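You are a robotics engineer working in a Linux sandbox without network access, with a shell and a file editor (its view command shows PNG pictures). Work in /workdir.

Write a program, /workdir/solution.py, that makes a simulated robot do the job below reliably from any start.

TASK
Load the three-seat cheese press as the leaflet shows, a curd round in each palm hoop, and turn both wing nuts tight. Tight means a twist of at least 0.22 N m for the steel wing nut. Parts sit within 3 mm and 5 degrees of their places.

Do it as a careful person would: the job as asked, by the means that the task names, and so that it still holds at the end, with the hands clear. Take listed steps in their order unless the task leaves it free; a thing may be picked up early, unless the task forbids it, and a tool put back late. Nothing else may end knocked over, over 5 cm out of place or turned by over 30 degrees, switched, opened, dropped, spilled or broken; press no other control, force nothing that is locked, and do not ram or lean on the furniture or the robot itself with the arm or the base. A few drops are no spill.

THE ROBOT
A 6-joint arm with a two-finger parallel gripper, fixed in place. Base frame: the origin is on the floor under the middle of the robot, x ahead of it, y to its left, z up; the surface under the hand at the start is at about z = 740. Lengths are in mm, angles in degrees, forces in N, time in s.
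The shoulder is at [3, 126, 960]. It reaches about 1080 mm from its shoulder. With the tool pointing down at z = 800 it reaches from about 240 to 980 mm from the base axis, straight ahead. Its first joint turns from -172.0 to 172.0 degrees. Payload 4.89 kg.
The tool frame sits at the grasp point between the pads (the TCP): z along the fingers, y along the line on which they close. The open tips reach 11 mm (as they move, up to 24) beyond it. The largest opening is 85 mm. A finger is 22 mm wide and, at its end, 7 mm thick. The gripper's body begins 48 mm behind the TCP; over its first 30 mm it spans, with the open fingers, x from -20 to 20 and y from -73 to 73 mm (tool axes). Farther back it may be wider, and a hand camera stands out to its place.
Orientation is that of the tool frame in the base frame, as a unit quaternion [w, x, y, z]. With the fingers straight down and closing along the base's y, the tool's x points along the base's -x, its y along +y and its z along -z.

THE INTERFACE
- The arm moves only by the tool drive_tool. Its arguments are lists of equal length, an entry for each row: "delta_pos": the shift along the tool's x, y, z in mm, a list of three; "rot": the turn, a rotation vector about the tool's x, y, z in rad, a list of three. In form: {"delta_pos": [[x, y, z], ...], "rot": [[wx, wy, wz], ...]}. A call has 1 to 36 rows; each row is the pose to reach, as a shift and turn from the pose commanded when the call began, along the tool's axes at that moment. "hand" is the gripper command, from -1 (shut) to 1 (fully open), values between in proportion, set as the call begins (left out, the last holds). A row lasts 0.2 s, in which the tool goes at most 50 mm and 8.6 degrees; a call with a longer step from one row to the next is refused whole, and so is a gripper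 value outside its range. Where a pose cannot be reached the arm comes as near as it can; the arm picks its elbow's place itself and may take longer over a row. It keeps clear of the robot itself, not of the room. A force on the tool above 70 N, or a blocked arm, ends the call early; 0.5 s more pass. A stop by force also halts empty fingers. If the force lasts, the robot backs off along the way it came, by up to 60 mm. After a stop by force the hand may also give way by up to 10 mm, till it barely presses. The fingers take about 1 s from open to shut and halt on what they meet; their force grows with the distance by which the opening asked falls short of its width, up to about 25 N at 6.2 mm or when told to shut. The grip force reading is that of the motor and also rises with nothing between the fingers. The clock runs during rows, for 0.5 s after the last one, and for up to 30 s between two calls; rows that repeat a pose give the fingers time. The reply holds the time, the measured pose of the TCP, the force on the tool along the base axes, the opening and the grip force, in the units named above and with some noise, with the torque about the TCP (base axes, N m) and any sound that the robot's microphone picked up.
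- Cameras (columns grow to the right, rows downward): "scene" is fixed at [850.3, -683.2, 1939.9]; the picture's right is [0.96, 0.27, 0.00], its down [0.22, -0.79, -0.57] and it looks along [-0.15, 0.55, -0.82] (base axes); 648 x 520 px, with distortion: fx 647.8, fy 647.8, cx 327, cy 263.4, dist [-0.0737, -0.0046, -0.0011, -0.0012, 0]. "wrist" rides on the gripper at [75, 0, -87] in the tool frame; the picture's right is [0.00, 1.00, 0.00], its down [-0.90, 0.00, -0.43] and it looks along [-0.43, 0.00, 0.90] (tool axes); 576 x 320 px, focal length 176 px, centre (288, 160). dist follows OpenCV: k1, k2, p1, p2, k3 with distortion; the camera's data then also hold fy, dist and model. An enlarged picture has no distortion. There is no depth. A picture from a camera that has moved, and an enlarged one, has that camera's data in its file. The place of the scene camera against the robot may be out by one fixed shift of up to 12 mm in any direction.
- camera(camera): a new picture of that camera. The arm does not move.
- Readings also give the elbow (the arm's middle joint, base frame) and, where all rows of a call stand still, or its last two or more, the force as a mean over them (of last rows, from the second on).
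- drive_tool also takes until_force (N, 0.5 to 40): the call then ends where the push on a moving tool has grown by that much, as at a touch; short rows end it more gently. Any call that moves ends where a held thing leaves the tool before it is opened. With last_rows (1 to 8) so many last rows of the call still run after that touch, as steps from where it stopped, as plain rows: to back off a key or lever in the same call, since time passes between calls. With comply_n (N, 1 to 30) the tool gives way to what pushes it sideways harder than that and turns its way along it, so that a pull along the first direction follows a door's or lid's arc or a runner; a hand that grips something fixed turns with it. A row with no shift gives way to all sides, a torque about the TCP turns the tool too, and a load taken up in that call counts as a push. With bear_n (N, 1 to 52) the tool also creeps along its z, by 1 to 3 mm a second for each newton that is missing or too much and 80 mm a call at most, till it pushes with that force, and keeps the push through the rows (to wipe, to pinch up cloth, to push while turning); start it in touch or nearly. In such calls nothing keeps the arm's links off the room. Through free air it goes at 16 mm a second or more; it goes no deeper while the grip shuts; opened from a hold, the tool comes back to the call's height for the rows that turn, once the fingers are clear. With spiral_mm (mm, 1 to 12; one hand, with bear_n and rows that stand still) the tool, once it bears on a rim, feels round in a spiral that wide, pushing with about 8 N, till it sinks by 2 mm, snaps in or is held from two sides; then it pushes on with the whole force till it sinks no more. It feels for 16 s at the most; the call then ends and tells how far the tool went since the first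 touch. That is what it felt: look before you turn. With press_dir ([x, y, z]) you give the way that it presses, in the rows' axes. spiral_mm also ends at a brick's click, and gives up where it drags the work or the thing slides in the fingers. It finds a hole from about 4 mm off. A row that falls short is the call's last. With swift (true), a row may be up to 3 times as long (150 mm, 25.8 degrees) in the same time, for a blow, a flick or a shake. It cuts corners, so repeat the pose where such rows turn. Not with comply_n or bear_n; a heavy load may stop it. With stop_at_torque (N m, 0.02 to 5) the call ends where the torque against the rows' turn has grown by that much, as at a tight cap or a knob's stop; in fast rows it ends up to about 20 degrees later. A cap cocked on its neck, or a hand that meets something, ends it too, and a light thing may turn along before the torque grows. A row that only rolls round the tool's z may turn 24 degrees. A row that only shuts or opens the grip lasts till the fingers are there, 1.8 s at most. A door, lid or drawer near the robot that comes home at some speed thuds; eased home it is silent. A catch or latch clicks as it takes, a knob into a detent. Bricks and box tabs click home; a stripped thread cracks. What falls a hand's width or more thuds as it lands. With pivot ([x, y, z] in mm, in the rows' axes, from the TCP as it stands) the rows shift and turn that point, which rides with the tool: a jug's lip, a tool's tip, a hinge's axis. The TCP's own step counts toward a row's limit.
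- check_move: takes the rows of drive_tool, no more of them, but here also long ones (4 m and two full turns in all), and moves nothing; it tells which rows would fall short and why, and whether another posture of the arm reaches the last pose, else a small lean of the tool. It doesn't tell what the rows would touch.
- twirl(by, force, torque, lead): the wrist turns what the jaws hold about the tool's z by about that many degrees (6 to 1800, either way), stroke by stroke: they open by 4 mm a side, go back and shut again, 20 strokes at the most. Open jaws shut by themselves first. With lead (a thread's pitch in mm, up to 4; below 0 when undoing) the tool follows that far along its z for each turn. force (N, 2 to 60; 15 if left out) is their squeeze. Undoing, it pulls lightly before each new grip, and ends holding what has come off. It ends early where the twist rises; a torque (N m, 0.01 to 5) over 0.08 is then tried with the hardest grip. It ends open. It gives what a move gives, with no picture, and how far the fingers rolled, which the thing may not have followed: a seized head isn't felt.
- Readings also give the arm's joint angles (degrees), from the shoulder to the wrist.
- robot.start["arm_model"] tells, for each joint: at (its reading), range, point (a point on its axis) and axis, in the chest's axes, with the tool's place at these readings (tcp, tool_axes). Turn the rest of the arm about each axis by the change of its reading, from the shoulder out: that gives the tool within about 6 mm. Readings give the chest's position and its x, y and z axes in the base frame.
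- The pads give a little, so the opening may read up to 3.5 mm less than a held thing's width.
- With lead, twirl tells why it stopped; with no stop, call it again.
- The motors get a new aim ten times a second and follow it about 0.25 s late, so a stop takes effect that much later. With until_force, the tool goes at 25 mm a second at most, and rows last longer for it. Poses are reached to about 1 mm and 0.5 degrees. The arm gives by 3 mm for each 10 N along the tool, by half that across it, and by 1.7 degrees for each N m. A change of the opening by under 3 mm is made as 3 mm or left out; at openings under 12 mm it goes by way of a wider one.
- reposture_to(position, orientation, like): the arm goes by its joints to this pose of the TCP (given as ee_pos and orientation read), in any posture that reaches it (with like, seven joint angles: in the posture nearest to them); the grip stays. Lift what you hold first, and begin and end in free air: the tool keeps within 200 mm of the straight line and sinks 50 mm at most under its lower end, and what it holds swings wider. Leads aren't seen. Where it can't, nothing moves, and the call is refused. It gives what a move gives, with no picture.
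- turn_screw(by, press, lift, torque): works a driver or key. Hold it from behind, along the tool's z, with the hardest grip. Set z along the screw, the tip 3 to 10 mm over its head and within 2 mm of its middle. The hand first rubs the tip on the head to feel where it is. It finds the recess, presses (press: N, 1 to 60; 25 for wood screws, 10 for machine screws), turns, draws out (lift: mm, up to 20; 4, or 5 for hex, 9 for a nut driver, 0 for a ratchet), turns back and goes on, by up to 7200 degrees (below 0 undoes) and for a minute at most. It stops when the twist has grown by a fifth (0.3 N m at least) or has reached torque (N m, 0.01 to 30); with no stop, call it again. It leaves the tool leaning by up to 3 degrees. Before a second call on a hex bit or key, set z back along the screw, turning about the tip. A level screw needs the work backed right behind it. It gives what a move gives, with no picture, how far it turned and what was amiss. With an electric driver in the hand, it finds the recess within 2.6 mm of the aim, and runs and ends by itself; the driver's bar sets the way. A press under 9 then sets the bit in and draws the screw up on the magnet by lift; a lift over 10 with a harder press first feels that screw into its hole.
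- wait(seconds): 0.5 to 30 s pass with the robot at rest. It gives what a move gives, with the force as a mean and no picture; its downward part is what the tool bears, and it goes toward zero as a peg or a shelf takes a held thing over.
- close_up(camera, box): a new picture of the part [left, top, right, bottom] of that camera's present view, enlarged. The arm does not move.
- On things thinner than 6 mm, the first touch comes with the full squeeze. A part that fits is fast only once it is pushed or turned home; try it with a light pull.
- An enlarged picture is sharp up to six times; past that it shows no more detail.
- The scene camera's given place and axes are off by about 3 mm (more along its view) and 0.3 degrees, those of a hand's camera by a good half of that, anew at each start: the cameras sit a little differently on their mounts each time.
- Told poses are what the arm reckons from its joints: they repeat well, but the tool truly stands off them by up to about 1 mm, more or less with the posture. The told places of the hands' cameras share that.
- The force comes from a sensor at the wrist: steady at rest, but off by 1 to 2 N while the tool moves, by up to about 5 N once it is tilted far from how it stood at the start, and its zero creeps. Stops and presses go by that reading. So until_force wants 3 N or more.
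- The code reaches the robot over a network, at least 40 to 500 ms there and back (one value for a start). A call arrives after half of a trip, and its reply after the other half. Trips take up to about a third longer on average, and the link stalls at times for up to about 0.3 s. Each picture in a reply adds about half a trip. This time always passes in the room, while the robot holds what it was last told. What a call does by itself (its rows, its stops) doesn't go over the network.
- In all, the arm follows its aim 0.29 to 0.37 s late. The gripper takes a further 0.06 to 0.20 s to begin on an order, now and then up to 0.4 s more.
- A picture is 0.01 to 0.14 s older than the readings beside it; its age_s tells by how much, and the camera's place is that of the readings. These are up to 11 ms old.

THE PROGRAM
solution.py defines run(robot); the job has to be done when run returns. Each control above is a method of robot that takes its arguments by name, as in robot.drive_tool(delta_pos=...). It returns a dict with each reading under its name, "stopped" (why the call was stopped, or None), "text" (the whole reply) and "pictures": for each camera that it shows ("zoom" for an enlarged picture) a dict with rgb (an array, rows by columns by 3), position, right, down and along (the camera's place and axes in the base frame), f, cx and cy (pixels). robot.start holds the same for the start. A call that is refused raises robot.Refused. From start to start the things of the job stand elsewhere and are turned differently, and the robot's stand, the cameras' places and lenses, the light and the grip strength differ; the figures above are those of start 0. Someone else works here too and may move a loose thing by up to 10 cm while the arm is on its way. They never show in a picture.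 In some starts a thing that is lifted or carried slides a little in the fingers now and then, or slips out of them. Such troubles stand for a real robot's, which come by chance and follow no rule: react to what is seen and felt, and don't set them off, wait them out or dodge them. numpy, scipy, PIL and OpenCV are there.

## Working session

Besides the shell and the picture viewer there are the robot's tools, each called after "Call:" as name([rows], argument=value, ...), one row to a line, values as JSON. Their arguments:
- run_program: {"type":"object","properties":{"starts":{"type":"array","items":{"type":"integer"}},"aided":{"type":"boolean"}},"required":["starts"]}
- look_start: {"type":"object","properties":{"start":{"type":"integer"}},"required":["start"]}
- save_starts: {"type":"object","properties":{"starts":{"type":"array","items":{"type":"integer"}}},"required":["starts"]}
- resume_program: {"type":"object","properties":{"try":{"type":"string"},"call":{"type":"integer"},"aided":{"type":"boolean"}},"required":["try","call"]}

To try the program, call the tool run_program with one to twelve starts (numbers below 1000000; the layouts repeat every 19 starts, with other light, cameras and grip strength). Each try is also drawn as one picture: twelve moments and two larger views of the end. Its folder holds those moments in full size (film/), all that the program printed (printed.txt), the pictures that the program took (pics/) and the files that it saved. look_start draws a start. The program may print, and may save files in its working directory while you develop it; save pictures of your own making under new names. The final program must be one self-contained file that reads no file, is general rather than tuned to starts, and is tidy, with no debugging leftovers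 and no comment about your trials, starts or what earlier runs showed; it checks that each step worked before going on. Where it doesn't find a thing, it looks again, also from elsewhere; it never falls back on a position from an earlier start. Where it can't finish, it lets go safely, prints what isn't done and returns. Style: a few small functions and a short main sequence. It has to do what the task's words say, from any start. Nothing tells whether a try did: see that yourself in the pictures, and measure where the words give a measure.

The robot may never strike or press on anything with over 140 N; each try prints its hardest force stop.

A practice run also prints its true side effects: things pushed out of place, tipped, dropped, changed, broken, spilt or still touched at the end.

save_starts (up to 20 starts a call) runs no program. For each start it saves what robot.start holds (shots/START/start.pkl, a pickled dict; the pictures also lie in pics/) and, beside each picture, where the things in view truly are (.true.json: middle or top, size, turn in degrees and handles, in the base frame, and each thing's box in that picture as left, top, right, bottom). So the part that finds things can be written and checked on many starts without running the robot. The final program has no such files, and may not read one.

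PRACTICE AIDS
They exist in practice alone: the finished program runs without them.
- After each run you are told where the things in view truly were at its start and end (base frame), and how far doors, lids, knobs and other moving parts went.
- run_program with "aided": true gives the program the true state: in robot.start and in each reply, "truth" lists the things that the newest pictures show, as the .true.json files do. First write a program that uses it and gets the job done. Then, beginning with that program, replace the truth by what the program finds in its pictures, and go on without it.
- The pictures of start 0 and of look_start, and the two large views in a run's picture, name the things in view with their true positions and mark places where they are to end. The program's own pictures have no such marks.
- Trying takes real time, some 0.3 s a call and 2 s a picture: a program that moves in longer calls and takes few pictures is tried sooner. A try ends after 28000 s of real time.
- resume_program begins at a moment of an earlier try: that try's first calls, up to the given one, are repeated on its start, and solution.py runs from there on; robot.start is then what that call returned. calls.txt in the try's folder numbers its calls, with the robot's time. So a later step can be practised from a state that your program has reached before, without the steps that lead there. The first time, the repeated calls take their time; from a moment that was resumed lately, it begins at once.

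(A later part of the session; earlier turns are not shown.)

Call:
run_program(starts=[37,39,40,41,42,44,57,64,66,68,70,72], aided=true)

```text
start 37: the program ran to its end; ended at 1142 s after 493 calls; force stops 0; side effects: none; picture: runs/033_start37/film.png
truly, at the start (base frame, mm): three-seat press bed middle [250.0, 437.0, 805.0], turned 19.0 degrees; plaited palm hoop middle [348.0, 697.0, 762.0], turned -14.0 degrees; fresh curd round middle [-6.0, 324.0, 755.0], turned -152.0 degrees; beech follower middle [520.0, 517.0, 758.0], turned -1.0 degrees; plaited palm hoop middle [598.0, 650.0, 762.0], turned 2.0 degrees; fresh curd round middle [2.0, 579.0, 755.0], turned 119.0 degrees; beech follower middle [498.0, 642.0, 758.0], turned 124.0 degrees; plaited palm hoop middle [564.0, 343.0, 762.0], turned -142.0 degrees; fresh curd round middle [-228.0, 671.0, 755.0], turned -99.0 degrees; beech follower middle [614.0, 524.0, 758.0], turned 169.0 degrees; dark press beam middle [224.0, 602.0, 750.0], turned 1.0 degrees; brass collar middle [-244.0, 473.0, 746.0], turned -102.0 degrees; brass collar middle [57.0, 695.0, 746.0], turned -117.0 degrees; steel wing nut middle [-96.0, 296.0, 747.0], turned -22.0 degrees; steel wing nut middle [-109.0, 617.0, 747.0], turned 12.0 degrees; white draining board middle [-100.0, 485.0, 745.0], turned 0.0 degrees
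truly, at the end (base frame, mm): three-seat press bed middle [250.0, 437.0, 805.0], turned 19.0 degrees; plaited palm hoop middle [175.0, 410.0, 783.0], turned -52.0 degrees; beech follower middle [175.0, 410.0, 809.0], turned -12.0 degrees; plaited palm hoop middle [325.0, 463.0, 783.0], turned -8.0 degrees; beech follower middle [250.0, 437.0, 809.0], turned 99.0 degrees; plaited palm hoop middle [250.0, 436.0, 783.0], turned -137.0 degrees; beech follower middle [325.0, 463.0, 809.0], turned 158.0 degrees; dark press beam middle [250.0, 438.0, 837.0], turned 19.0 degrees; brass collar middle [373.0, 480.0, 853.0], turned -113.0 degrees; brass collar middle [127.0, 395.0, 853.0], turned -173.0 degrees; steel wing nut middle [373.0, 480.0, 871.0], turned 46.0 degrees; press leaflet middle [149.0, 852.0, 873.0], turned 0.0 degrees
The press is loaded and both nuts are tight.

start 39: the program ran to its end; ended at 1103 s after 461 calls; force stops 0; side effects: none; picture: runs/033_start39/film.png
truly, at the start (base frame, mm): three-seat press bed middle [568.0, 294.0, 805.0], turned -49.0 degrees; plaited palm hoop middle [688.0, 51.0, 762.0], turned -93.0 degrees; fresh curd round middle [428.0, 668.0, 755.0], turned -20.0 degrees; beech follower middle [909.0, -88.0, 758.0], turned 126.0 degrees; plaited palm hoop middle [956.0, 100.0, 762.0], turned 16.0 degrees; fresh curd round middle [243.0, 544.0, 761.0], turned -54.0 degrees; beech follower middle [785.0, 267.0, 758.0], turned 53.0 degrees; plaited palm hoop middle [615.0, -23.0, 762.0], turned 13.0 degrees; fresh curd round middle [525.0, 606.0, 755.0], turned -17.0 degrees; beech follower middle [870.0, 220.0, 758.0], turned -159.0 degrees; dark press beam middle [651.0, 430.0, 750.0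], turned 127.0 degrees; brass collar middle [407.0, 591.0, 746.0], turned 177.0 degrees; brass collar middle [167.0, 409.0, 746.0], turned -120.0 degrees; steel wing nut middle [306.0, 665.0, 747.0], turned 103.0 degrees; steel wing nut middle [391.0, 300.0, 747.0], turned 18.0 degrees; white draining board middle [351.0, 480.0, 745.0], turned -48.0 degrees
truly, at the end (base frame, mm): three-seat press bed middle [568.0, 294.0, 805.0], turned -49.0 degrees; plaited palm hoop middle [620.0, 234.0, 783.0], turned -143.0 degrees; beech follower middle [515.0, 356.0, 809.0], turned 92.0 degrees; plaited palm hoop middle [515.0, 356.0, 783.0], turned -33.0 degrees; beech follower middle [619.0, 234.0, 809.0], turned 4.0 degrees; plaited palm hoop middle [569.0, 294.0, 783.0], turned -22.0 degrees; beech follower middle [568.0, 294.0, 809.0], turned 152.0 degrees; dark press beam middle [568.0, 295.0, 837.0], turned 131.0 degrees; brass collar middle [652.0, 196.0, 853.0], turned 82.0 degrees; brass collar middle [483.0, 393.0, 853.0], turned 129.0 degrees; steel wing nut middle [483.0, 393.0, 871.0], turned 105.0 degrees; steel wing nut middle [653.0, 196.0, 871.0], turned -140.0 degrees; press leaflet middle [882.0, 453.0, 873.0], turned -39.0 degrees
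The press is loaded and both nuts are tight.

start 40: the program ran to its end; ended at 1263 s after 497 calls; force stops 0; side effects: none; picture: runs/033_start40/film.png
truly, at the start (base frame, mm): three-seat press bed middle [570.0, 205.0, 805.0], turned -44.0 degrees; plaited palm hoop middle [780.0, 47.0, 762.0], turned -110.0 degrees; fresh curd round middle [211.0, 379.0, 755.0], turned -24.0 degrees; beech follower middle [451.0, 94.0, 758.0], turned 82.0 degrees; plaited palm hoop middle [965.0, -118.0, 762.0], turned 112.0 degrees; fresh curd round middle [362.0, 386.0, 765.0], turned 7.0 degrees; beech follower middle [591.0, 19.0, 758.0], turned -71.0 degrees; plaited palm hoop middle [919.0, -15.0, 762.0], turned 83.0 degrees; fresh curd round middle [647.0, 396.0, 755.0], turned 88.0 degrees; beech follower middle [670.0, -84.0, 758.0], turned -108.0 degrees; dark press beam middle [795.0, 211.0, 750.0], turned 143.0 degrees; brass collar middle [501.0, 421.0, 746.0], turned -48.0 degrees; brass collar middle [438.0, 518.0, 746.0], turned 89.0 degrees; steel wing nut middle [574.0, 345.0, 747.0], turned 94.0 degrees; steel wing nut middle [379.0, 615.0, 747.0], turned 82.0 degrees
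truly, at the end (base frame, mm): three-seat press bed middle [567.0, 204.0, 805.0], turned -44.0 degrees; plaited palm hoop middle [624.0, 149.0, 783.0], turned -155.0 degrees; beech follower middle [625.0, 148.0, 809.0], turned 53.0 degrees; plaited palm hoop middle [509.0, 259.0, 783.0], turned 97.0 degrees; beech follower middle [568.0, 204.0, 809.0], turned -124.0 degrees; plaited palm hoop middle [567.0, 204.0, 783.0], turned 55.0 degrees; beech follower middle [510.0, 259.0, 809.0], turned -123.0 degrees; dark press beam middle [568.0, 205.0, 837.0], turned 136.0 degrees; brass collar middle [661.0, 114.0, 853.0], turned -124.0 degrees; brass collar middle [475.0, 294.0, 853.0], turned 0.0 degrees; steel wing nut middle [661.0, 114.0, 871.0], turned -150.0 degrees; steel wing nut middle [474.0, 294.0, 871.0], turned 104.0 degrees; press leaflet middle [807.0, 476.0, 873.0], turned -47.0 degrees
Trying again: the fingers met something beside a hoop
Trying again: a part has slipped
The press is loaded and both nuts are tight.

start 41: the program ran to its end; ended at 1103 s after 456 calls; force stops 0; side effects: none; picture: runs/033_start41/film.png
truly, at the start (base frame, mm): three-seat press bed middle [597.0, 182.0, 805.0], turned -45.0 degrees; plaited palm hoop middle [511.0, 47.0, 762.0], turned -97.0 degrees; fresh curd round middle [481.0, 422.0, 755.0], turned 82.0 degrees; beech follower middle [844.0, 54.0, 758.0], turned -160.0 degrees; plaited palm hoop middle [925.0, -6.0, 762.0], turned 131.0 degrees; fresh curd round middle [359.0, 234.0, 755.0], turned -174.0 degrees; beech follower middle [806.0, -123.0, 758.0], turned 30.0 degrees; plaited palm hoop middle [1013.0, -111.0, 762.0], turned 149.0 degrees; fresh curd round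 middle [391.0, 333.0, 765.0], turned 165.0 degrees; beech follower middle [618.0, -23.0, 758.0], turned -161.0 degrees; dark press beam middle [697.0, 242.0, 750.0], turned -41.0 degrees; brass collar middle [404.0, 185.0, 746.0], turned 49.0 degrees; brass collar middle [748.0, 280.0, 746.0], turned 153.0 degrees; steel wing nut middle [400.0, 511.0, 747.0], turned 102.0 degrees; steel wing nut middle [211.0, 367.0, 747.0], turned 3.0 degrees; white draining board middle [394.0, 368.0, 745.0], turned -43.0 degrees
truly, at the end (base frame, mm): three-seat press bed middle [596.0, 182.0, 805.0], turned -45.0 degrees; plaited palm hoop middle [652.0, 125.0, 783.0], turned -142.0 degrees; beech follower middle [595.0, 182.0, 809.0], turned 170.0 degrees; plaited palm hoop middle [596.0, 181.0, 783.0], turned 100.0 degrees; beech follower middle [539.0, 238.0, 809.0], turned 16.0 degrees; plaited palm hoop middle [539.0, 239.0, 783.0], turned 131.0 degrees; beech follower middle [652.0, 125.0, 809.0], turned 168.0 degrees; dark press beam middle [595.0, 181.0, 837.0], turned -45.0 degrees; brass collar middle [504.0, 273.0, 853.0], turned 4.0 degrees; brass collar middle [688.0, 89.0, 853.0], turned 93.0 degrees; steel wing nut middle [688.0, 90.0, 872.0], turned -36.0 degrees; steel wing nut middle [504.0, 274.0, 871.0], turned 19.0 degrees; press leaflet middle [907.0, 330.0, 873.0], turned -40.0 degrees
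Trying again: the fingers missed a curd
The press is loaded and both nuts are tight.

start 42: the program ran to its end; ended at 1105 s after 485 calls; force stops 0; side effects: none; picture: runs/033_start42/film.png
truly, at the start (base frame, mm): three-seat press bed middle [502.0, 292.0, 805.0], turned -46.0 degrees; plaited palm hoop middle [830.0, 208.0, 762.0], turned -114.0 degrees; fresh curd round middle [340.0, 438.0, 761.0], turned -2.0 degrees; beech follower middle [681.0, -55.0, 758.0], turned 120.0 degrees; plaited palm hoop middle [959.0, 121.0, 762.0], turned -18.0 degrees; fresh curd round middle [141.0, 614.0, 755.0], turned 162.0 degrees; beech follower middle [675.0, 157.0, 758.0], turned -28.0 degrees; plaited palm hoop middle [480.0, 69.0, 762.0], turned 105.0 degrees; fresh curd round middle [384.0, 237.0, 755.0], turned 162.0 degrees; beech follower middle [621.0, 66.0, 758.0], turned 166.0 degrees; dark press beam middle [578.0, 397.0, 750.0], turned -50.0 degrees; brass collar middle [277.0, 613.0, 746.0], turned 158.0 degrees; brass collar middle [252.0, 670.0, 746.0], turned 158.0 degrees; steel wing nut middle [365.0, 534.0, 747.0], turned -47.0 degrees; steel wing nut middle [343.0, 669.0, 747.0], turned 172.0 degrees
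truly, at the end (base frame, mm): three-seat press bed middle [501.0, 291.0, 805.0], turned -47.0 degrees; plaited palm hoop middle [501.0, 291.0, 783.0], turned -164.0 degrees; beech follower middle [445.0, 350.0, 809.0], turned 88.0 degrees; plaited palm hoop middle [446.0, 349.0, 783.0], turned -64.0 degrees; beech follower middle [555.0, 232.0, 809.0], turned -74.0 degrees; plaited palm hoop middle [555.0, 233.0, 783.0], turned 59.0 degrees; beech follower middle [501.0, 291.0, 809.0], turned 135.0 degrees; dark press beam middle [500.0, 290.0, 837.0], turned -47.0 degrees; brass collar middle [589.0, 196.0, 853.0], turned 51.0 degrees; brass collar middle [412.0, 386.0, 853.0], turned 52.0 degrees; steel wing nut middle [590.0, 196.0, 871.0], turned 131.0 degrees; steel wing nut middle [412.0, 386.0, 871.0], turned -58.0 degrees; white draining board middle [264.0, 447.0, 745.0], turned -50.0 degrees; press leaflet middle [736.0, 549.0, 873.0], turned -40.0 degrees
Trying again: the fingers missed a hoop
The press is loaded and both nuts are tight.

start 44: the program ran to its end; ended at 1153 s after 514 calls; force stops 0; side effects: none; picture: runs/033_start44/film.png
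truly, at the start (base frame, mm): three-seat press bed middle [393.0, -240.0, 805.0], turned -149.0 degrees; plaited palm hoop middle [712.0, -428.0, 762.0], turned 139.0 degrees; fresh curd round middle [311.0, 95.0, 755.0], turned -28.0 degrees; beech follower middle [587.0, -520.0, 758.0], turned -153.0 degrees; plaited palm hoop middle [408.0, -464.0, 762.0], turned -135.0 degrees; fresh curd round middle [643.0, 32.0, 765.0], turned 39.0 degrees; beech follower middle [486.0, -562.0, 758.0], turned -1.0 degrees; plaited palm hoop middle [581.0, -603.0, 762.0], turned 5.0 degrees; fresh curd round middle [682.0, -204.0, 755.0], turned -93.0 degrees; beech follower middle [566.0, -410.0, 758.0], turned -85.0 degrees; dark press beam middle [610.0, -189.0, 750.0], turned -92.0 degrees; brass collar middle [399.0, 96.0, 746.0], turned 143.0 degrees; brass collar middle [542.0, -58.0, 746.0], turned -105.0 degrees; steel wing nut middle [541.0, 319.0, 747.0], turned -152.0 degrees; steel wing nut middle [431.0, -47.0, 747.0], turned -117.0 degrees; press leaflet middle [827.0, -142.0, 873.0], turned -90.0 degrees
truly, at the end (base frame, mm): three-seat press bed middle [393.0, -240.0, 805.0], turned -149.0 degrees; plaited palm hoop middle [461.0, -197.0, 783.0], turned -144.0 degrees; beech follower middle [462.0, -198.0, 809.0], turned -63.0 degrees; plaited palm hoop middle [325.0, -282.0, 783.0], turned 137.0 degrees; beech follower middle [393.0, -239.0, 809.0], turned -74.0 degrees; plaited palm hoop middle [392.0, -239.0, 783.0], turned 97.0 degrees; beech follower middle [325.0, -281.0, 809.0], turned 171.0 degrees; dark press beam middle [392.0, -240.0, 837.0], turned -148.0 degrees; brass collar middle [503.0, -172.0, 853.0], turned 175.0 degrees; brass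 collar middle [282.0, -308.0, 852.0], turned -45.0 degrees; steel wing nut middle [282.0, -307.0, 871.0], turned -109.0 degrees; steel wing nut middle [504.0, -172.0, 871.0], turned -124.0 degrees; press leaflet middle [827.0, -142.0, 873.0], turned -90.0 degrees; white draining board middle [583.0, 98.0, 745.0], turned -60.0 degrees
Trying again: the fingers missed a follower
The press is loaded and both nuts are tight.

start 57: the program ran to its end; ended at 995 s after 474 calls; force stops 0; side effects: none; picture: runs/033_start57/film.png
truly, at the start (base frame, mm): three-seat press bed middle [564.0, 65.0, 805.0], turned -155.0 degrees; plaited palm hoop middle [720.0, 293.0, 762.0], turned 138.0 degrees; fresh curd round middle [264.0, 280.0, 755.0], turned 142.0 degrees; beech follower middle [912.0, -205.0, 758.0], turned 68.0 degrees; plaited palm hoop middle [853.0, 167.0, 762.0], turned -34.0 degrees; fresh curd round middle [535.0, 536.0, 755.0], turned -145.0 degrees; beech follower middle [827.0, -118.0, 758.0], turned 99.0 degrees; plaited palm hoop middle [775.0, 50.0, 762.0], turned 120.0 degrees; fresh curd round middle [405.0, 143.0, 755.0], turned 108.0 degrees; beech follower middle [972.0, -44.0, 758.0], turned -36.0 degrees; dark press beam middle [669.0, 253.0, 750.0], turned -45.0 degrees; brass collar middle [541.0, 286.0, 746.0], turned -31.0 degrees; brass collar middle [517.0, 220.0, 746.0], turned 95.0 degrees; steel wing nut middle [209.0, 465.0, 747.0], turned 142.0 degrees; steel wing nut middle [498.0, 417.0, 747.0], turned -166.0 degrees; white draining board middle [378.0, 378.0, 745.0], turned -45.0 degrees
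truly, at the end (base frame, mm): three-seat press bed middle [564.0, 65.0, 805.0], turned -155.0 degrees; plaited palm hoop middle [564.0, 66.0, 783.0], turned 142.0 degrees; beech follower middle [564.0, 66.0, 809.0], turned 109.0 degrees; plaited palm hoop middle [636.0, 100.0, 783.0], turned -11.0 degrees; beech follower middle [492.0, 30.0, 809.0], turned 139.0 degrees; plaited palm hoop middle [491.0, 31.0, 783.0], turned 145.0 degrees; beech follower middle [635.0, 99.0, 809.0], turned -10.0 degrees; dark press beam middle [564.0, 64.0, 837.0], turned 25.0 degrees; brass collar middle [682.0, 120.0, 853.0], turned -21.0 degrees; brass collar middle [446.0, 9.0, 853.0], turned 105.0 degrees; steel wing nut middle [681.0, 121.0, 871.0], turned -93.0 degrees; steel wing nut middle [446.0, 10.0, 871.0], turned -19.0 degrees; white draining board middle [378.0, 378.0, 745.0], turned -45.0 degrees
The press is loaded and both nuts are tight.

start 64: the program ran to its end; ended at 1145 s after 520 calls; force stops 0; side effects: none; picture: runs/033_start64/film.png
truly, at the start (base frame, mm): three-seat press bed middle [514.0, -328.0, 805.0], turned -89.0 degrees; plaited palm hoop middle [325.0, -369.0, 762.0], turned 128.0 degrees; fresh curd round middle [493.0, -30.0, 765.0], turned -149.0 degrees; beech follower middle [361.0, -699.0, 758.0], turned 66.0 degrees; plaited palm hoop middle [636.0, -592.0, 762.0], turned 151.0 degrees; fresh curd round middle [691.0, -95.0, 755.0], turned -6.0 degrees; beech follower middle [565.0, -832.0, 758.0], turned -178.0 degrees; plaited palm hoop middle [532.0, -604.0, 762.0], turned 146.0 degrees; fresh curd round middle [293.0, -42.0, 755.0], turned -94.0 degrees; beech follower middle [583.0, -746.0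, 758.0], turned -137.0 degrees; dark press beam middle [660.0, -363.0, 750.0], turned -82.0 degrees; brass collar middle [407.0, -340.0, 746.0], turned 80.0 degrees; brass collar middle [360.0, -94.0, 746.0], turned 161.0 degrees; steel wing nut middle [357.0, -28.0, 747.0], turned -82.0 degrees; steel wing nut middle [608.0, -16.0, 747.0], turned 135.0 degrees; white draining board middle [493.0, -45.0, 745.0], turned -101.0 degrees
truly, at the end (base frame, mm): three-seat press bed middle [515.0, -328.0, 805.0], turned -89.0 degrees; plaited palm hoop middle [517.0, -408.0, 783.0], turned 118.0 degrees; beech follower middle [518.0, -408.0, 809.0], turned 52.0 degrees; plaited palm hoop middle [514.0, -248.0, 783.0], turned 128.0 degrees; beech follower middle [514.0, -248.0, 809.0], turned 167.0 degrees; plaited palm hoop middle [516.0, -328.0, 783.0], turned 121.0 degrees; beech follower middle [515.0, -329.0, 809.0], turned -166.0 degrees; dark press beam middle [516.0, -328.0, 837.0], turned -89.0 degrees; brass collar middle [518.0, -458.0, 853.0], turned 52.0 degrees; brass collar middle [512.0, -198.0, 852.0], turned 117.0 degrees; steel wing nut middle [513.0, -198.0, 871.0], turned -53.0 degrees; steel wing nut middle [518.0, -458.0, 871.0], turned -16.0 degrees; press leaflet middle [829.0, -370.0, 873.0], turned -91.0 degrees
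Trying again: stopped in row 14: the arm was blocked; the commanded pose is now the measured one
The press is loaded and both nuts are tight.

start 66: the program ran to its end; ended at 1216 s after 471 calls; force stops 0; side effects: none; picture: runs/033_start66/film.png
truly, at the start (base frame, mm): three-seat press bed middle [629.0, 30.0, 805.0], turned 37.0 degrees; plaited palm hoop middle [520.0, 147.0, 762.0], turned -114.0 degrees; fresh curd round middle [433.0, 365.0, 762.0], turned -89.0 degrees; beech follower middle [888.0, 91.0, 758.0], turned 169.0 degrees; plaited palm hoop middle [1034.0, 25.0, 762.0], turned 157.0 degrees; fresh curd round middle [417.0, 195.0, 755.0], turned 96.0 degrees; beech follower middle [1040.0, -110.0, 758.0], turned 26.0 degrees; plaited palm hoop middle [790.0, -209.0, 762.0], turned -26.0 degrees; fresh curd round middle [439.0, 480.0, 755.0], turned -44.0 degrees; beech follower middle [816.0, 32.0, 758.0], turned -57.0 degrees; dark press beam middle [761.0, 293.0, 750.0], turned -37.0 degrees; brass collar middle [666.0, 564.0, 746.0], turned -41.0 degrees; brass collar middle [275.0, 342.0, 746.0], turned -116.0 degrees; steel wing nut middle [594.0, 493.0, 747.0], turned 69.0 degrees; steel wing nut middle [374.0, 265.0, 747.0], turned 156.0 degrees; white draining board middle [541.0, 316.0, 745.0], turned -31.0 degrees
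truly, at the end (base frame, mm): three-seat press bed middle [628.0, 31.0, 805.0], turned 36.0 degrees; plaited palm hoop middle [564.0, -17.0, 783.0], turned -73.0 degrees; beech follower middle [629.0, 31.0, 809.0], turned -153.0 degrees; plaited palm hoop middle [693.0, 78.0, 783.0], turned -151.0 degrees; beech follower middle [693.0, 79.0, 809.0], turned 64.0 degrees; plaited palm hoop middle [629.0, 31.0, 783.0], turned 39.0 degrees; beech follower middle [565.0, -17.0, 809.0], turned -20.0 degrees; dark press beam middle [629.0, 31.0, 837.0], turned 37.0 degrees; brass collar middle [733.0, 109.0, 853.0], turned -34.0 degrees; brass collar middle [525.0, -47.0, 852.0], turned -124.0 degrees; steel wing nut middle [733.0, 108.0, 872.0], turned -26.0 degrees; steel wing nut middle [524.0, -46.0, 871.0], turned 149.0 degrees; white draining board middle [541.0, 316.0, 745.0], turned -31.0 degrees; press leaflet middle [922.0, 436.0, 873.0], turned -58.0 degrees
Trying again: the fingers missed a hoop
Trying again: a part has slipped
The press is loaded and both nuts are tight.

start 68: the program ran to its end; ended at 1102 s after 466 calls; force stops 0; side effects: none; picture: runs/033_start68/film.png
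truly, at the start (base frame, mm): three-seat press bed middle [574.0, 90.0, 805.0], turned -179.0 degrees; plaited palm hoop middle [902.0, 94.0, 762.0], turned 21.0 degrees; fresh curd round middle [590.0, 509.0, 755.0], turned 84.0 degrees; beech follower middle [991.0, 212.0, 758.0], turned -103.0 degrees; plaited palm hoop middle [845.0, -169.0, 762.0], turned -23.0 degrees; fresh curd round middle [320.0, 624.0, 755.0], turned 145.0 degrees; beech follower middle [781.0, -44.0, 758.0], turned -101.0 degrees; plaited palm hoop middle [1059.0, 92.0, 762.0], turned 83.0 degrees; fresh curd round middle [370.0, 198.0, 755.0], turned 154.0 degrees; beech follower middle [912.0, -86.0, 758.0], turned 126.0 degrees; dark press beam middle [732.0, 250.0, 750.0], turned -47.0 degrees; brass collar middle [329.0, 376.0, 746.0], turned 160.0 degrees; brass collar middle [486.0, 557.0, 746.0], turned -67.0 degrees; steel wing nut middle [438.0, 596.0, 747.0], turned 88.0 degrees; steel wing nut middle [253.0, 451.0, 747.0], turned -15.0 degrees
truly, at the end (base frame, mm): three-seat press bed middle [573.0, 90.0, 805.0], turned -179.0 degrees; plaited palm hoop middle [494.0, 88.0, 783.0], turned 22.0 degrees; beech follower middle [653.0, 92.0, 809.0], turned -87.0 degrees; plaited palm hoop middle [574.0, 89.0, 783.0], turned -7.0 degrees; beech follower middle [493.0, 87.0, 809.0], turned -85.0 degrees; plaited palm hoop middle [654.0, 92.0, 783.0], turned 85.0 degrees; beech follower middle [573.0, 89.0, 809.0], turned 142.0 degrees; dark press beam middle [572.0, 90.0, 837.0], turned 2.0 degrees; brass collar middle [444.0, 86.0, 853.0], turned 132.0 degrees; brass collar middle [703.0, 94.0, 853.0], turned -97.0 degrees; steel wing nut middle [703.0, 93.0, 871.0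], turned 87.0 degrees; steel wing nut middle [443.0, 87.0, 871.0], turned 125.0 degrees; press leaflet middle [850.0, 502.0, 873.0], turned -44.0 degrees
The press is loaded and both nuts are tight.

start 70: the program ran to its end; ended at 1176 s after 485 calls; force stops 0; side effects: none; picture: runs/033_start70/film.png
truly, at the start (base frame, mm): three-seat press bed middle [414.0, -222.0, 805.0], turned 2.0 degrees; plaited palm hoop middle [542.0, -460.0, 762.0], turned -16.0 degrees; fresh curd round middle [389.0, 72.0, 755.0], turned -178.0 degrees; beech follower middle [434.0, -642.0, 758.0], turned 157.0 degrees; plaited palm hoop middle [412.0, -399.0, 762.0], turned -54.0 degrees; fresh curd round middle [670.0, -48.0, 755.0], turned 73.0 degrees; beech follower middle [636.0, -585.0, 758.0], turned -7.0 degrees; plaited palm hoop middle [676.0, -321.0, 762.0], turned -179.0 degrees; fresh curd round middle [559.0, 61.0, 765.0], turned 2.0 degrees; beech follower middle [696.0, -498.0, 758.0], turned 146.0 degrees; dark press beam middle [602.0, -170.0, 750.0], turned -89.0 degrees; brass collar middle [712.0, 123.0, 746.0], turned -96.0 degrees; brass collar middle [547.0, -101.0, 746.0], turned 90.0 degrees; steel wing nut middle [666.0, 258.0, 747.0], turned 17.0 degrees; steel wing nut middle [610.0, 184.0, 747.0], turned 13.0 degrees; white draining board middle [522.0, 55.0, 745.0], turned -91.0 degrees
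truly, at the end (base frame, mm): three-seat press bed middle [410.0, -223.0, 805.0], turned 4.0 degrees; plaited palm hoop middle [410.0, -222.0, 783.0], turned 31.0 degrees; beech follower middle [410.0, -223.0, 809.0], turned -139.0 degrees; plaited palm hoop middle [330.0, -229.0, 783.0], turned 10.0 degrees; beech follower middle [490.0, -218.0, 809.0], turned 42.0 degrees; plaited palm hoop middle [490.0, -218.0, 783.0], turned -146.0 degrees; beech follower middle [330.0, -229.0, 809.0], turned -165.0 degrees; dark press beam middle [411.0, -223.0, 837.0], turned -176.0 degrees; brass collar middle [540.0, -215.0, 853.0], turned -92.0 degrees; brass collar middle [280.0, -232.0, 852.0], turned 120.0 degrees; steel wing nut middle [280.0, -232.0, 871.0], turned -83.0 degrees; steel wing nut middle [539.0, -214.0, 872.0], turned -60.0 degrees; press leaflet middle [850.0, -174.0, 873.0], turned -81.0 degrees; white draining board middle [522.0, 55.0, 745.0], turned -91.0 degrees
Trying again: the curd is not in the fingers as it was
Trying again: the fingers missed a curd
Trying again: a part has slipped
The press is loaded and both nuts are tight.

start 72: the program ran to its end; ended at 1177 s after 504 calls; force stops 0; side effects: none; picture: runs/033_start72/film.png
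truly, at the start (base frame, mm): three-seat press bed middle [558.0, 299.0, 805.0], turned -44.0 degrees; plaited palm hoop middle [701.0, -89.0, 762.0], turned 124.0 degrees; fresh curd round middle [355.0, 432.0, 765.0], turned 65.0 degrees; beech follower middle [773.0, 179.0, 758.0], turned -128.0 degrees; plaited palm hoop middle [567.0, 112.0, 762.0], turned 81.0 degrees; fresh curd round middle [348.0, 721.0, 755.0], turned -170.0 degrees; beech follower middle [827.0, 120.0, 758.0], turned -58.0 degrees; plaited palm hoop middle [631.0, 20.0, 762.0], turned 42.0 degrees; fresh curd round middle [431.0, 213.0, 755.0], turned 26.0 degrees; beech follower middle [965.0, 260.0, 758.0], turned 138.0 degrees; dark press beam middle [628.0, 363.0, 750.0], turned -46.0 degrees; brass collar middle [469.0, 646.0, 746.0], turned -15.0 degrees; brass collar middle [615.0, 480.0, 746.0], turned 18.0 degrees; steel wing nut middle [523.0, 527.0, 747.0], turned 69.0 degrees; steel wing nut middle [378.0, 278.0, 747.0], turned 65.0 degrees
truly, at the end (base frame, mm): three-seat press bed middle [558.0, 299.0, 805.0], turned -44.0 degrees; plaited palm hoop middle [501.0, 354.0, 783.0], turned 111.0 degrees; beech follower middle [616.0, 244.0, 809.0], turned -173.0 degrees; plaited palm hoop middle [616.0, 243.0, 783.0], turned 36.0 degrees; beech follower middle [559.0, 298.0, 809.0], turned -102.0 degrees; plaited palm hoop middle [558.0, 298.0, 783.0], turned -5.0 degrees; beech follower middle [500.0, 354.0, 809.0], turned 92.0 degrees; dark press beam middle [559.0, 299.0, 837.0], turned -44.0 degrees; brass collar middle [465.0, 389.0, 853.0], turned -105.0 degrees; brass collar middle [652.0, 208.0, 853.0], turned -63.0 degrees; steel wing nut middle [465.0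, 389.0, 871.0], turned 97.0 degrees; steel wing nut middle [652.0, 208.0, 871.0], turned -150.0 degrees; press leaflet middle [817.0, 515.0, 873.0], turned -37.0 degrees
Trying again: a part has slipped
Trying again: a part has slipped
Trying again: a part has slipped
Trying again: a part has slipped
The press is loaded and both nuts are tight.
```

```bash
cd /workdir; grep -B9 -A6 "MISHAP" runs/033_start64/trace.txt | cut -c1-215; echo ------; grep -B7 -A9 "MISHAP the curd" runs/033_start70/trace.txt | cut -c1-190; echo -----; grep -B3 -A8 "MISHAP the fingers met" runs/033_start40/trace.txt | grep -v "^    t=.*hand" | cut -c1-170; cat tmp/s0.txt tmp/s1.txt | grep -v "\[\]$\|none" | cut -c1-200; cat tmp/s0.txt tmp/s1.txt | wc -l
```

```text
  grasp nut [618.  -4. 765.] merit -11.8 room 3 slant 58 roll 37 opening 62
  travel cost 0 height 205
    t=506.5 p=[607.2, -14.3, 945.7] e=[-0.6, 0.5, 0.7] F=[0.0, -1.0, 1.1] T=[0.12, -0.01, -0.01] w=61.9 gf=0.1 q6=-61.1 {'hand': 0.45882352941176463}  
    pic 78 far nut
  look nut 0.57 [598.9 -24.4 750.2] tilt 103 moved 1.0 ERR [-0.5  0.3  0.4] ttilt 103 dyaw 0
  grasp nut [618.  -5. 765.] merit -10.7 room 3 slant 58 roll 37 opening 62
  travel cost 416 height 206
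    t=511.6 p=[617.7, -5.5, 809.7] e=[-0.2, -0.2, -0.3] F=[-2.5, -1.7, 1.7] T=[0.22, -0.38, 0.05] w=61.9 gf=0.0 q6=-36.9 {'hand': 0.45882352941176463}  
    t=514.9 p=[621.1, -5.2, 781.4] e=[3.2, 0.1, 16.4] F=[-2.5, -2.0, 1.5] T=[0.23, -0.36, 0.01] w=61.9 gf=0.0 q6=-37.0 {'until_force': 4.0} stopped in row 14: the arm was blocked; the commanded pose is now the  {'th
  MISHAP stopped in row 14: the arm was blocked; the commanded pose is now the measured one
    t=516.4 p=[621.2, -5.2, 781.5] e=[0.0, 0.0, 0.0] F=[-2.4, -1.8, 1.4] T=[0.2, -0.36, 0.02] w=78.1 gf=0.1 q6=-37.0 77.9  {'stops so far': 1}
    t=518.1 p=[620.1, -5.0, 945.5] e=[-1.1, 0.2, 0.5] F=[-2.1, -2.0, 1.5] T=[0.22, -0.3, -0.01] w=78.1 gf=0.1 q6=-37.1   {'stops so far': 1}
  grasp nut [614.  -9. 766.] merit -11.2 room 30 slant 83 roll 51 opening 62
  travel cost 245 height 205
    t=523.7 p=[608.0, -15.7, 944.5] e=[0.5, 0.0, -0.5] F=[-1.1, -0.4, 0.5] T=[0.02, -0.15, -0.01] w=61.9 gf=0.2 q6=-60.8 {'hand': 0.45882352941176463}  {'stops so far': 1}
    pic 79 far nut
------
    t=210.9 p=[671.0, -49.2, 779.7] e=[0.0, 0.0, 0.0] F=[-0.4, -1.1, -1.0] T=[0.19, -0.08, 0.01] w=48.9 gf=3.0 q6=-2.2 47.43595505617978 stopped in row 2: the held thing left the tool; the c
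  travel cost 16 height 140
    t=216.8 p=[325.1, -124.9, 857.0] e=[-0.2, 0.4, 0.3] F=[-0.1, -0.1, 0.8] T=[0.0, 0.0, 0.0] w=48.0 gf=0.0 q6=-55.5   {'heard': 'thud'}
    pic 27 under hoop
  shows hoop 0.73
    pic 28 held curd
  held curd 0.01 [ 0.9 -0.2  3.7] 0.2 ERR [ -65.7 -197.3   73.6] ttilt 0 dyaw 
  MISHAP the curd is not in the fingers as it was
  aside [384. -95. 740.] tilt 0 merit 0
  travel cost 8 height 98
    t=220.6 p=[384.8, -94.8, 800.0] e=[-0.3, 0.2, 0.3] F=[-0.4, -0.9, -0.5] T=[0.14, -0.05, 0.02] w=48.0 gf=0.1 q6=-39.6   
    t=223.5 p=[385.8, -95.2, 775.7] e=[0.7, -0.2, 0.0] F=[-0.1, -1.0, 0.3] T=[0.15, -0.02, 0.02] w=48.0 gf=0.0 q6=-39.5 {'until_force': 4.0}  
    t=225.0 p=[385.8, -95.2, 775.8] e=[0.0, 0.0, 0.0] F=[-0.3, -0.7, 0.5] T=[0.12, -0.03, 0.02] w=63.9 gf=0.2 q6=-39.5 64.0  
    t=226.8 p=[386.3, -95.1, 945.0] e=[0.5, 0.1, 0.0] F=[-0.8, -0.1, 0.1] T=[0.03, -0.11, -0.01] w=63.9 gf=0.0 q6=-39.4   
  grasp curd [385. -95. 775.] merit 9.8 room 27 slant 0 roll 9 opening 66
  travel cost 0 height 205
    t=230.4 p=[384.4, -95.6, 944.9] e=[-0.6, -0.4, -0.1] F=[0.2, -0.8, -0.7] T=[0.13, 0.03, -0.01] w=67.2 gf=0.1 q6=-10.1 {'hand': 0.5529411764705883}  
-----
  travel cost 0 height 205
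    t=158.8 p=[964.2, -118.9, 798.5] e=[0.6, -0.3, 16.8] F=[0.3, -1.0, 1.4] T=[0.18, -0.03, -0.01] w=75.3 gf=0.6 q6=-1.1 {'until_force': 4.0} stopped in row 14: the force
  MISHAP the fingers met something beside a hoop
    t=160.6 p=[964.0, -118.8, 798.2] e=[0.0, 0.0, 0.0] F=[-0.3, -0.1, 0.0] T=[0.03, -0.07, -0.01] w=85.2 gf=0.1 q6=-1.1 85  
    t=162.4 p=[964.2, -118.6, 945.0] e=[0.2, 0.2, 0.0] F=[-0.6, 0.0, -0.1] T=[0.0, -0.1, 0.0] w=85.2 gf=0.0 q6=-1.0   
  grasp hoop [ 964. -119.  782.] merit 2.3 room 42 slant 10 roll 16 opening 75
  travel cost 0 height 205
    pic 21 far hoop
  look hoop 0.06 [ 987.6 -133.5  769.6] tilt 90 moved 27.3 ERR [ 22.  -50.    7.6] ttilt 0 dyaw 
  search hoop [ 965. -119.  740.]
8 6 [('short', 'collar', [122.0, 470.0, 945.0, -0.0, 0.0, -31.0]), ('short', 'collar', [124.0, 470.0, 945.0, -0.0, 0.0, -29.0])]
8 10 [('short', 'curd', [123.0, 470.0, 945.0, -0.0, 0.0, -43.0]), ('short', 'curd', [129.0, 470.0, 945.0, -0.0, 0.0, -40.0])]
18 9 [('short', 'hoop', [55.0, 330.0, 945.0, 0.0, 0.0, -36.0]), ('short', 'curd', [55.0, 330.0, 945.0, 0.0, 0.0, -36.0]), ('short', 'follower', [55.0, 330.0, 945.0, 0.0, 0.0, -36.0]), ('short', 'colla
1 4 [('grasp', 'beam', -8, 10, [649.0, 425.0]), ('route', 'beam', -8, 4, 10, False), ('route', 'beam', -11, 3, 25, True)]
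1 6 [('grasp', 'beam', -8, 10, [646.0, 427.0]), ('route', 'beam', -8, 16, 22, False)]
5 4 [('grasp', 'nut', 0, 71, [532.0, -214.0])]
7 3 [('grasp', 'nut', 0, 83, [450.0, -262.0])]
9 5 [('route', 'nut', -4, 26, 33, False), ('route', 'nut', -6, 3, 26, True)]
152
```

```bash
cd /workdir && wc -l src/*.py && cat src/a_geom.py src/b_arm.py
```

```text
   85 src/a_geom.py
  159 src/b_arm.py
  165 src/c_plan.py
  230 src/d_fit.py
  143 src/e_chart.py
   90 src/f_eye.py
  203 src/f_sight.py
  426 src/g_job.py
   26 src/t_log.py
 1527 total
"""Loads the three-seat cheese press and tightens its wing nuts. Units: mm, degrees, N, N m.

The wrist camera surveys the table, and the parts are found by fitting their outlines to its pictures.
They go on in the leaflet's order: hoops, curds, followers, beam, collars, nuts. Each is looked at before
it is taken and after it is let go, and lowered by feel. The nuts are tightened by the twist at the wrist.
"""
from contextlib import suppress
from dataclasses import dataclass
from typing import NamedTuple

import cv2
import numpy as np
from scipy import ndimage
from scipy.spatial.transform import Rotation

TABLE = 740.0
CRUISE = TABLE + 205          # a height of the TCP that clears the loaded press
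SEATS = (-80.0, 0.0, 80.0)    # along the bed, from its middle
STUDS = (-130.0, 130.0)
STUD_TOP = 129.3              # above the table


class Mishap(Exception):
    """Something went amiss; the step is worth another try."""


class Trouble(Exception):
    """A step that could not be brought off."""


# ---------------------------------------------------------------- poses (4 x 4 matrices)

def shift(x=0.0, y=0.0, z=0.0):
    pose = np.eye(4)
    pose[:3, 3] = x, y, z
    return pose


def spin(axis, degrees):
    pose = np.eye(4)
    pose[:3, :3] = Rotation.from_euler(axis, degrees, degrees=True).as_matrix()
    return pose


def moved(pose, points):
    return np.asarray(points, float) @ pose[:3, :3].T + pose[:3, 3]


def turn_between(a, b):
    return Rotation.from_matrix(a[:3, :3].T @ b[:3, :3]).as_rotvec()


def heading(vector):
    return np.degrees(np.arctan2(vector[1], vector[0]))


def tilt_of(pose):
    return np.degrees(np.arccos(np.clip(pose[2, 2], -1, 1)))


def apart(a, b):
    return np.hypot(*(a[:2, 3] - b[:2, 3]))


def raised(pose, by):
    return shift(z=by) @ pose


def at_height(pose, z):
    return raised(pose, z - pose[2, 3])


DOWN = spin('y', 180)
inverse = np.linalg.inv


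def attitude(yaw, lean=0.0):
    """Fingers down with the camera behind as seen along yaw; a lean swings the tips forward."""
    return spin('z', yaw) @ spin('y', -lean) @ DOWN


def tip(opening):
    """How far the fingertips reach beyond the TCP."""
    return np.sqrt(57.15 ** 2 - (opening / 2 - 4.9) ** 2) - 32.0


# ---------------------------------------------------------------- the arm

class Arm:
    """Straight moves, long moves and the gripper, in the base frame."""
    SIDE, WRIST, OFFSET = 133.7, 242.0, 100.0    # the wrist's distance from the arm's plane, the TCP and the forearm
    STAND = (185.0, 150.0, 815.0)                # the stand's top corner at the front left

    def __init__(self, robot):
        self.robot = robot
        self.hub = np.add(robot.start['chest position'], robot.start['arm_model']['point'][0])
        self.held = None    # the part in the fingers and its pose in the tool frame
        self.note(robot.start)

    def note(self, reply):
        self.reply = reply
        self.pose = shift(*reply['ee_pos'])
        self.pose[:3, :3] = Rotation.from_quat(np.roll(reply['orientation'], -1)).as_matrix()
        self.opening = reply['grip_width']
        return reply

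    def bearing(self, pose):
        return heading(pose[:2, 3] - self.hub[:2])

    def posture(self, pose):
        """A pose as swing, wrist radius, TCP height, pitch, roll and turn of the last joint."""
        wrist = pose[:3, 3] - self.WRIST * pose[:3, 2] - self.hub
        out = np.sqrt(max(wrist[0] ** 2 + wrist[1] ** 2 - self.SIDE ** 2, 1.0))
        swing = (heading(wrist) - heading((out, self.SIDE)) + 180) % 360 - 180
        hand = Rotation.from_matrix((spin('z', -swing) @ pose @ DOWN)[:3, :3])
        return np.r_[swing, out, pose[2, 3], hand.as_euler('YXZ', degrees=True)]

    def winding(self, pose=None):
        """The last joint's turn at a pose, or else the present one."""
        return self.posture(self.pose if pose is None else pose)[5]

    def pose_of(self, posture):
        swing, out, z, *hand = posture
        pose = shift(*self.hub) @ spin('z', swing) @ shift(out, self.SIDE) @ spin('YXZ', hand) @ DOWN
        return at_height(pose @ shift(z=self.WRIST), z)

    def bounds(self, posture):
        """The least and greatest wrist radius; on the left, the robot's body keeps the upper arm from leaning back."""
        swing, _, z, pitch, sway, _ = posture
        pitch, sway, back = np.radians([pitch, sway, np.interp(swing, (15, 36, 70, 120), (-50, -15, -14, 4))])
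        rise = z - self.hub[2] + self.WRIST * np.cos(pitch) * np.cos(sway) + self.OFFSET * np.sin(pitch)
        spans, rises = (185, 806, 392), (rise, rise, rise - 425 * np.cos(back))
        near, far, forearm = np.sqrt(np.maximum(np.square(spans) - np.square(rises), 0))
        offset = self.OFFSET * np.cos(pitch)
        return max(offset + near, offset + forearm + 425 * np.sin(back), 215), offset + far

    def reaches(self, pose, spare=0.0):
        swing, out, *_, roll = posture = self.posture(pose)
        least, most = self.bounds(posture)
        return least + spare < out < most - spare and -105 < swing < 120 and abs(roll) < 171

    def works_at(self, pose, spare=0.0):
        """Tells whether the arm reaches a pose and can come to it from above."""
        return self.reaches(pose, spare) and self.reaches(at_height(pose, CRUISE), spare)

    def links(self, pose):
        """Points under the end of the forearm and the link that joins it to the wrist."""
        swing, _, _, pitch = self.posture(pose)[:4]
        wrist = shift(*moved(pose, (0, 0, -self.WRIST))) @ spin('z', swing)
        joint = wrist @ shift(*moved(spin('y', pitch), (-self.OFFSET, 0, 0)))
        link, forearm = box((-40, 0, 40), range(-185, 61, 35), (-48,)), box((-80, -120), (-165, -130, -95), (-35,))
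        return moved(joint, np.vstack([link, forearm]))

    def carried(self):
        """The held part, where it now is."""
        part, hold = self.held
        return Part(part.name, self.pose @ hold)

    def let_go(self):
        """Notes that the held part has left the fingers here."""
        if self.held:
            self.held[0].pose = self.carried().pose
            self.held = None

    def drive(self, poses, **options):
        """Runs through the poses; tells whether a stop that was asked for came."""
        feeling = options.keys() - {'hand'}
        for first in range(0, len(poses), 36):
            rows, opening = poses[first:first + 36], self.opening
            try:
                stop = self.note(self.robot.drive_tool(
                    delta_pos=[(inverse(self.pose) @ row)[:3, 3].tolist() for row in rows],
                    rot=[turn_between(self.pose, row).tolist() for row in rows], **options))['stopped']
            except self.robot.Refused as refusal:
                raise Mishap(f'a move was refused: {refusal}') from None
            trace('drive', self, rows[-1], options)  #dbg
            if stop and 'left the tool' in stop:
                self.note(self.robot.wait(seconds=1))
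                if abs(self.opening - opening) > 2.5 or self.reply['grip_force'] < 0.7:
                    self.let_go()
                raise Mishap('a part has slipped')
            if stop and (not feeling or 'blocked' in stop or 'limit' in stop):
                raise Mishap(stop)
            if stop:
                return True
            if not feeling and np.linalg.norm((self.pose - rows[-1])[:3, 3]) > 8:
                raise Mishap('the arm fell short')
        return False

    @staticmethod
    def line(start, end, step=45.0, turn=8.0):
        """Poses along a straight line, at most a step and a turn apart."""
        way, rotation = end[:3, 3] - start[:3, 3], turn_between(start, end)
        count = int(max(np.linalg.norm(way) / step, np.degrees(np.linalg.norm(rotation)) / turn)) + 1
        poses = [shift(*(way * k / count)) @ start for k in range(1, count + 1)]
        for k, pose in enumerate(poses, 1):
            pose[:3, :3] = start[:3, :3] @ Rotation.from_rotvec(rotation * k / count).as_matrix()
        return poses

    def go(self, pose, step=40.0):
        self.drive(self.line(self.pose, pose, step))

    def route(self, pose, height, reach=560):
        """Poses at a height from over the hand to over a pose; on the way the wrist draws in to a reach."""
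        stations = [self.posture(at_height(end, height)) for end in (self.pose, self.pose, pose, pose)]
        for station in stations[1:3]:
            station[1] = np.clip(station[1], 300, reach)
        postures = stations[:1]
        for a, b in zip(stations, stations[1:]):
            count = int(np.abs((b - a) / (1.2, 15, 15, 2, 2, 3)).max() + 0.9)
            postures += [a + (b - a) * k / count for k in range(1, count + 1)]
        for posture in postures:
            posture[1] = np.clip(posture[1], *np.add(self.bounds(posture), (1, -1)))
        return [self.pose_of(posture) for posture in postures]

    def follow(self, route, pose, step=42.0, opening=0):
        """Rises to a route, follows it and sinks to a pose, without cutting those two corners."""
        rows = self.line(self.pose, route[0], step) + route[:1]
        for here, ahead in zip(route, route[1:]):
            if len(self.line(rows[-1], ahead, step, 7.5)) > 1:
                rows += self.line(rows[-1], here, step)
        rows += self.line(rows[-1], route[-1], step) + route[-1:] + self.line(route[-1], pose, step)
        self.drive(rows, **({'hand': opening / 42.5 - 1} if opening else {}))

    def roll(self, by, step=22.0, **options):
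        """Turns the hand about its own axis, clockwise from above; tells whether a stop came."""
        angles = np.linspace(0, by, int(abs(by) / step) + 2)[1:]
        return self.drive([self.pose @ spin('z', angle) for angle in angles], **options)

    def rise(self):
        self.go(at_height(self.pose, max(CRUISE, self.pose[2, 3])))

    def grip(self, opening):
        self.note(self.robot.drive_tool(delta_pos=[[0, 0, 0]] * 2, rot=[[0, 0, 0]] * 2, hand=opening / 42.5 - 1))
        trace('grip', self, self.pose, opening)  #dbg

    def lower(self, pose, slow_at, force=4.0):
        """Sinks to a pose, creeping near the given heights; tells whether something was touched."""
        heights = [self.pose[2, 3]]
        while heights[-1] > pose[2, 3]:
            near = min(abs(heights[-1] - 1 - z) for z in slow_at)
            heights.append(max(heights[-1] - np.clip(near / 2, 1.2, 5.0), pose[2, 3]))
        rows = [at_height(pose, z) for z in heights]
        return self.drive(self.line(self.pose, rows[0]) + rows[1:], until_force=force)
```

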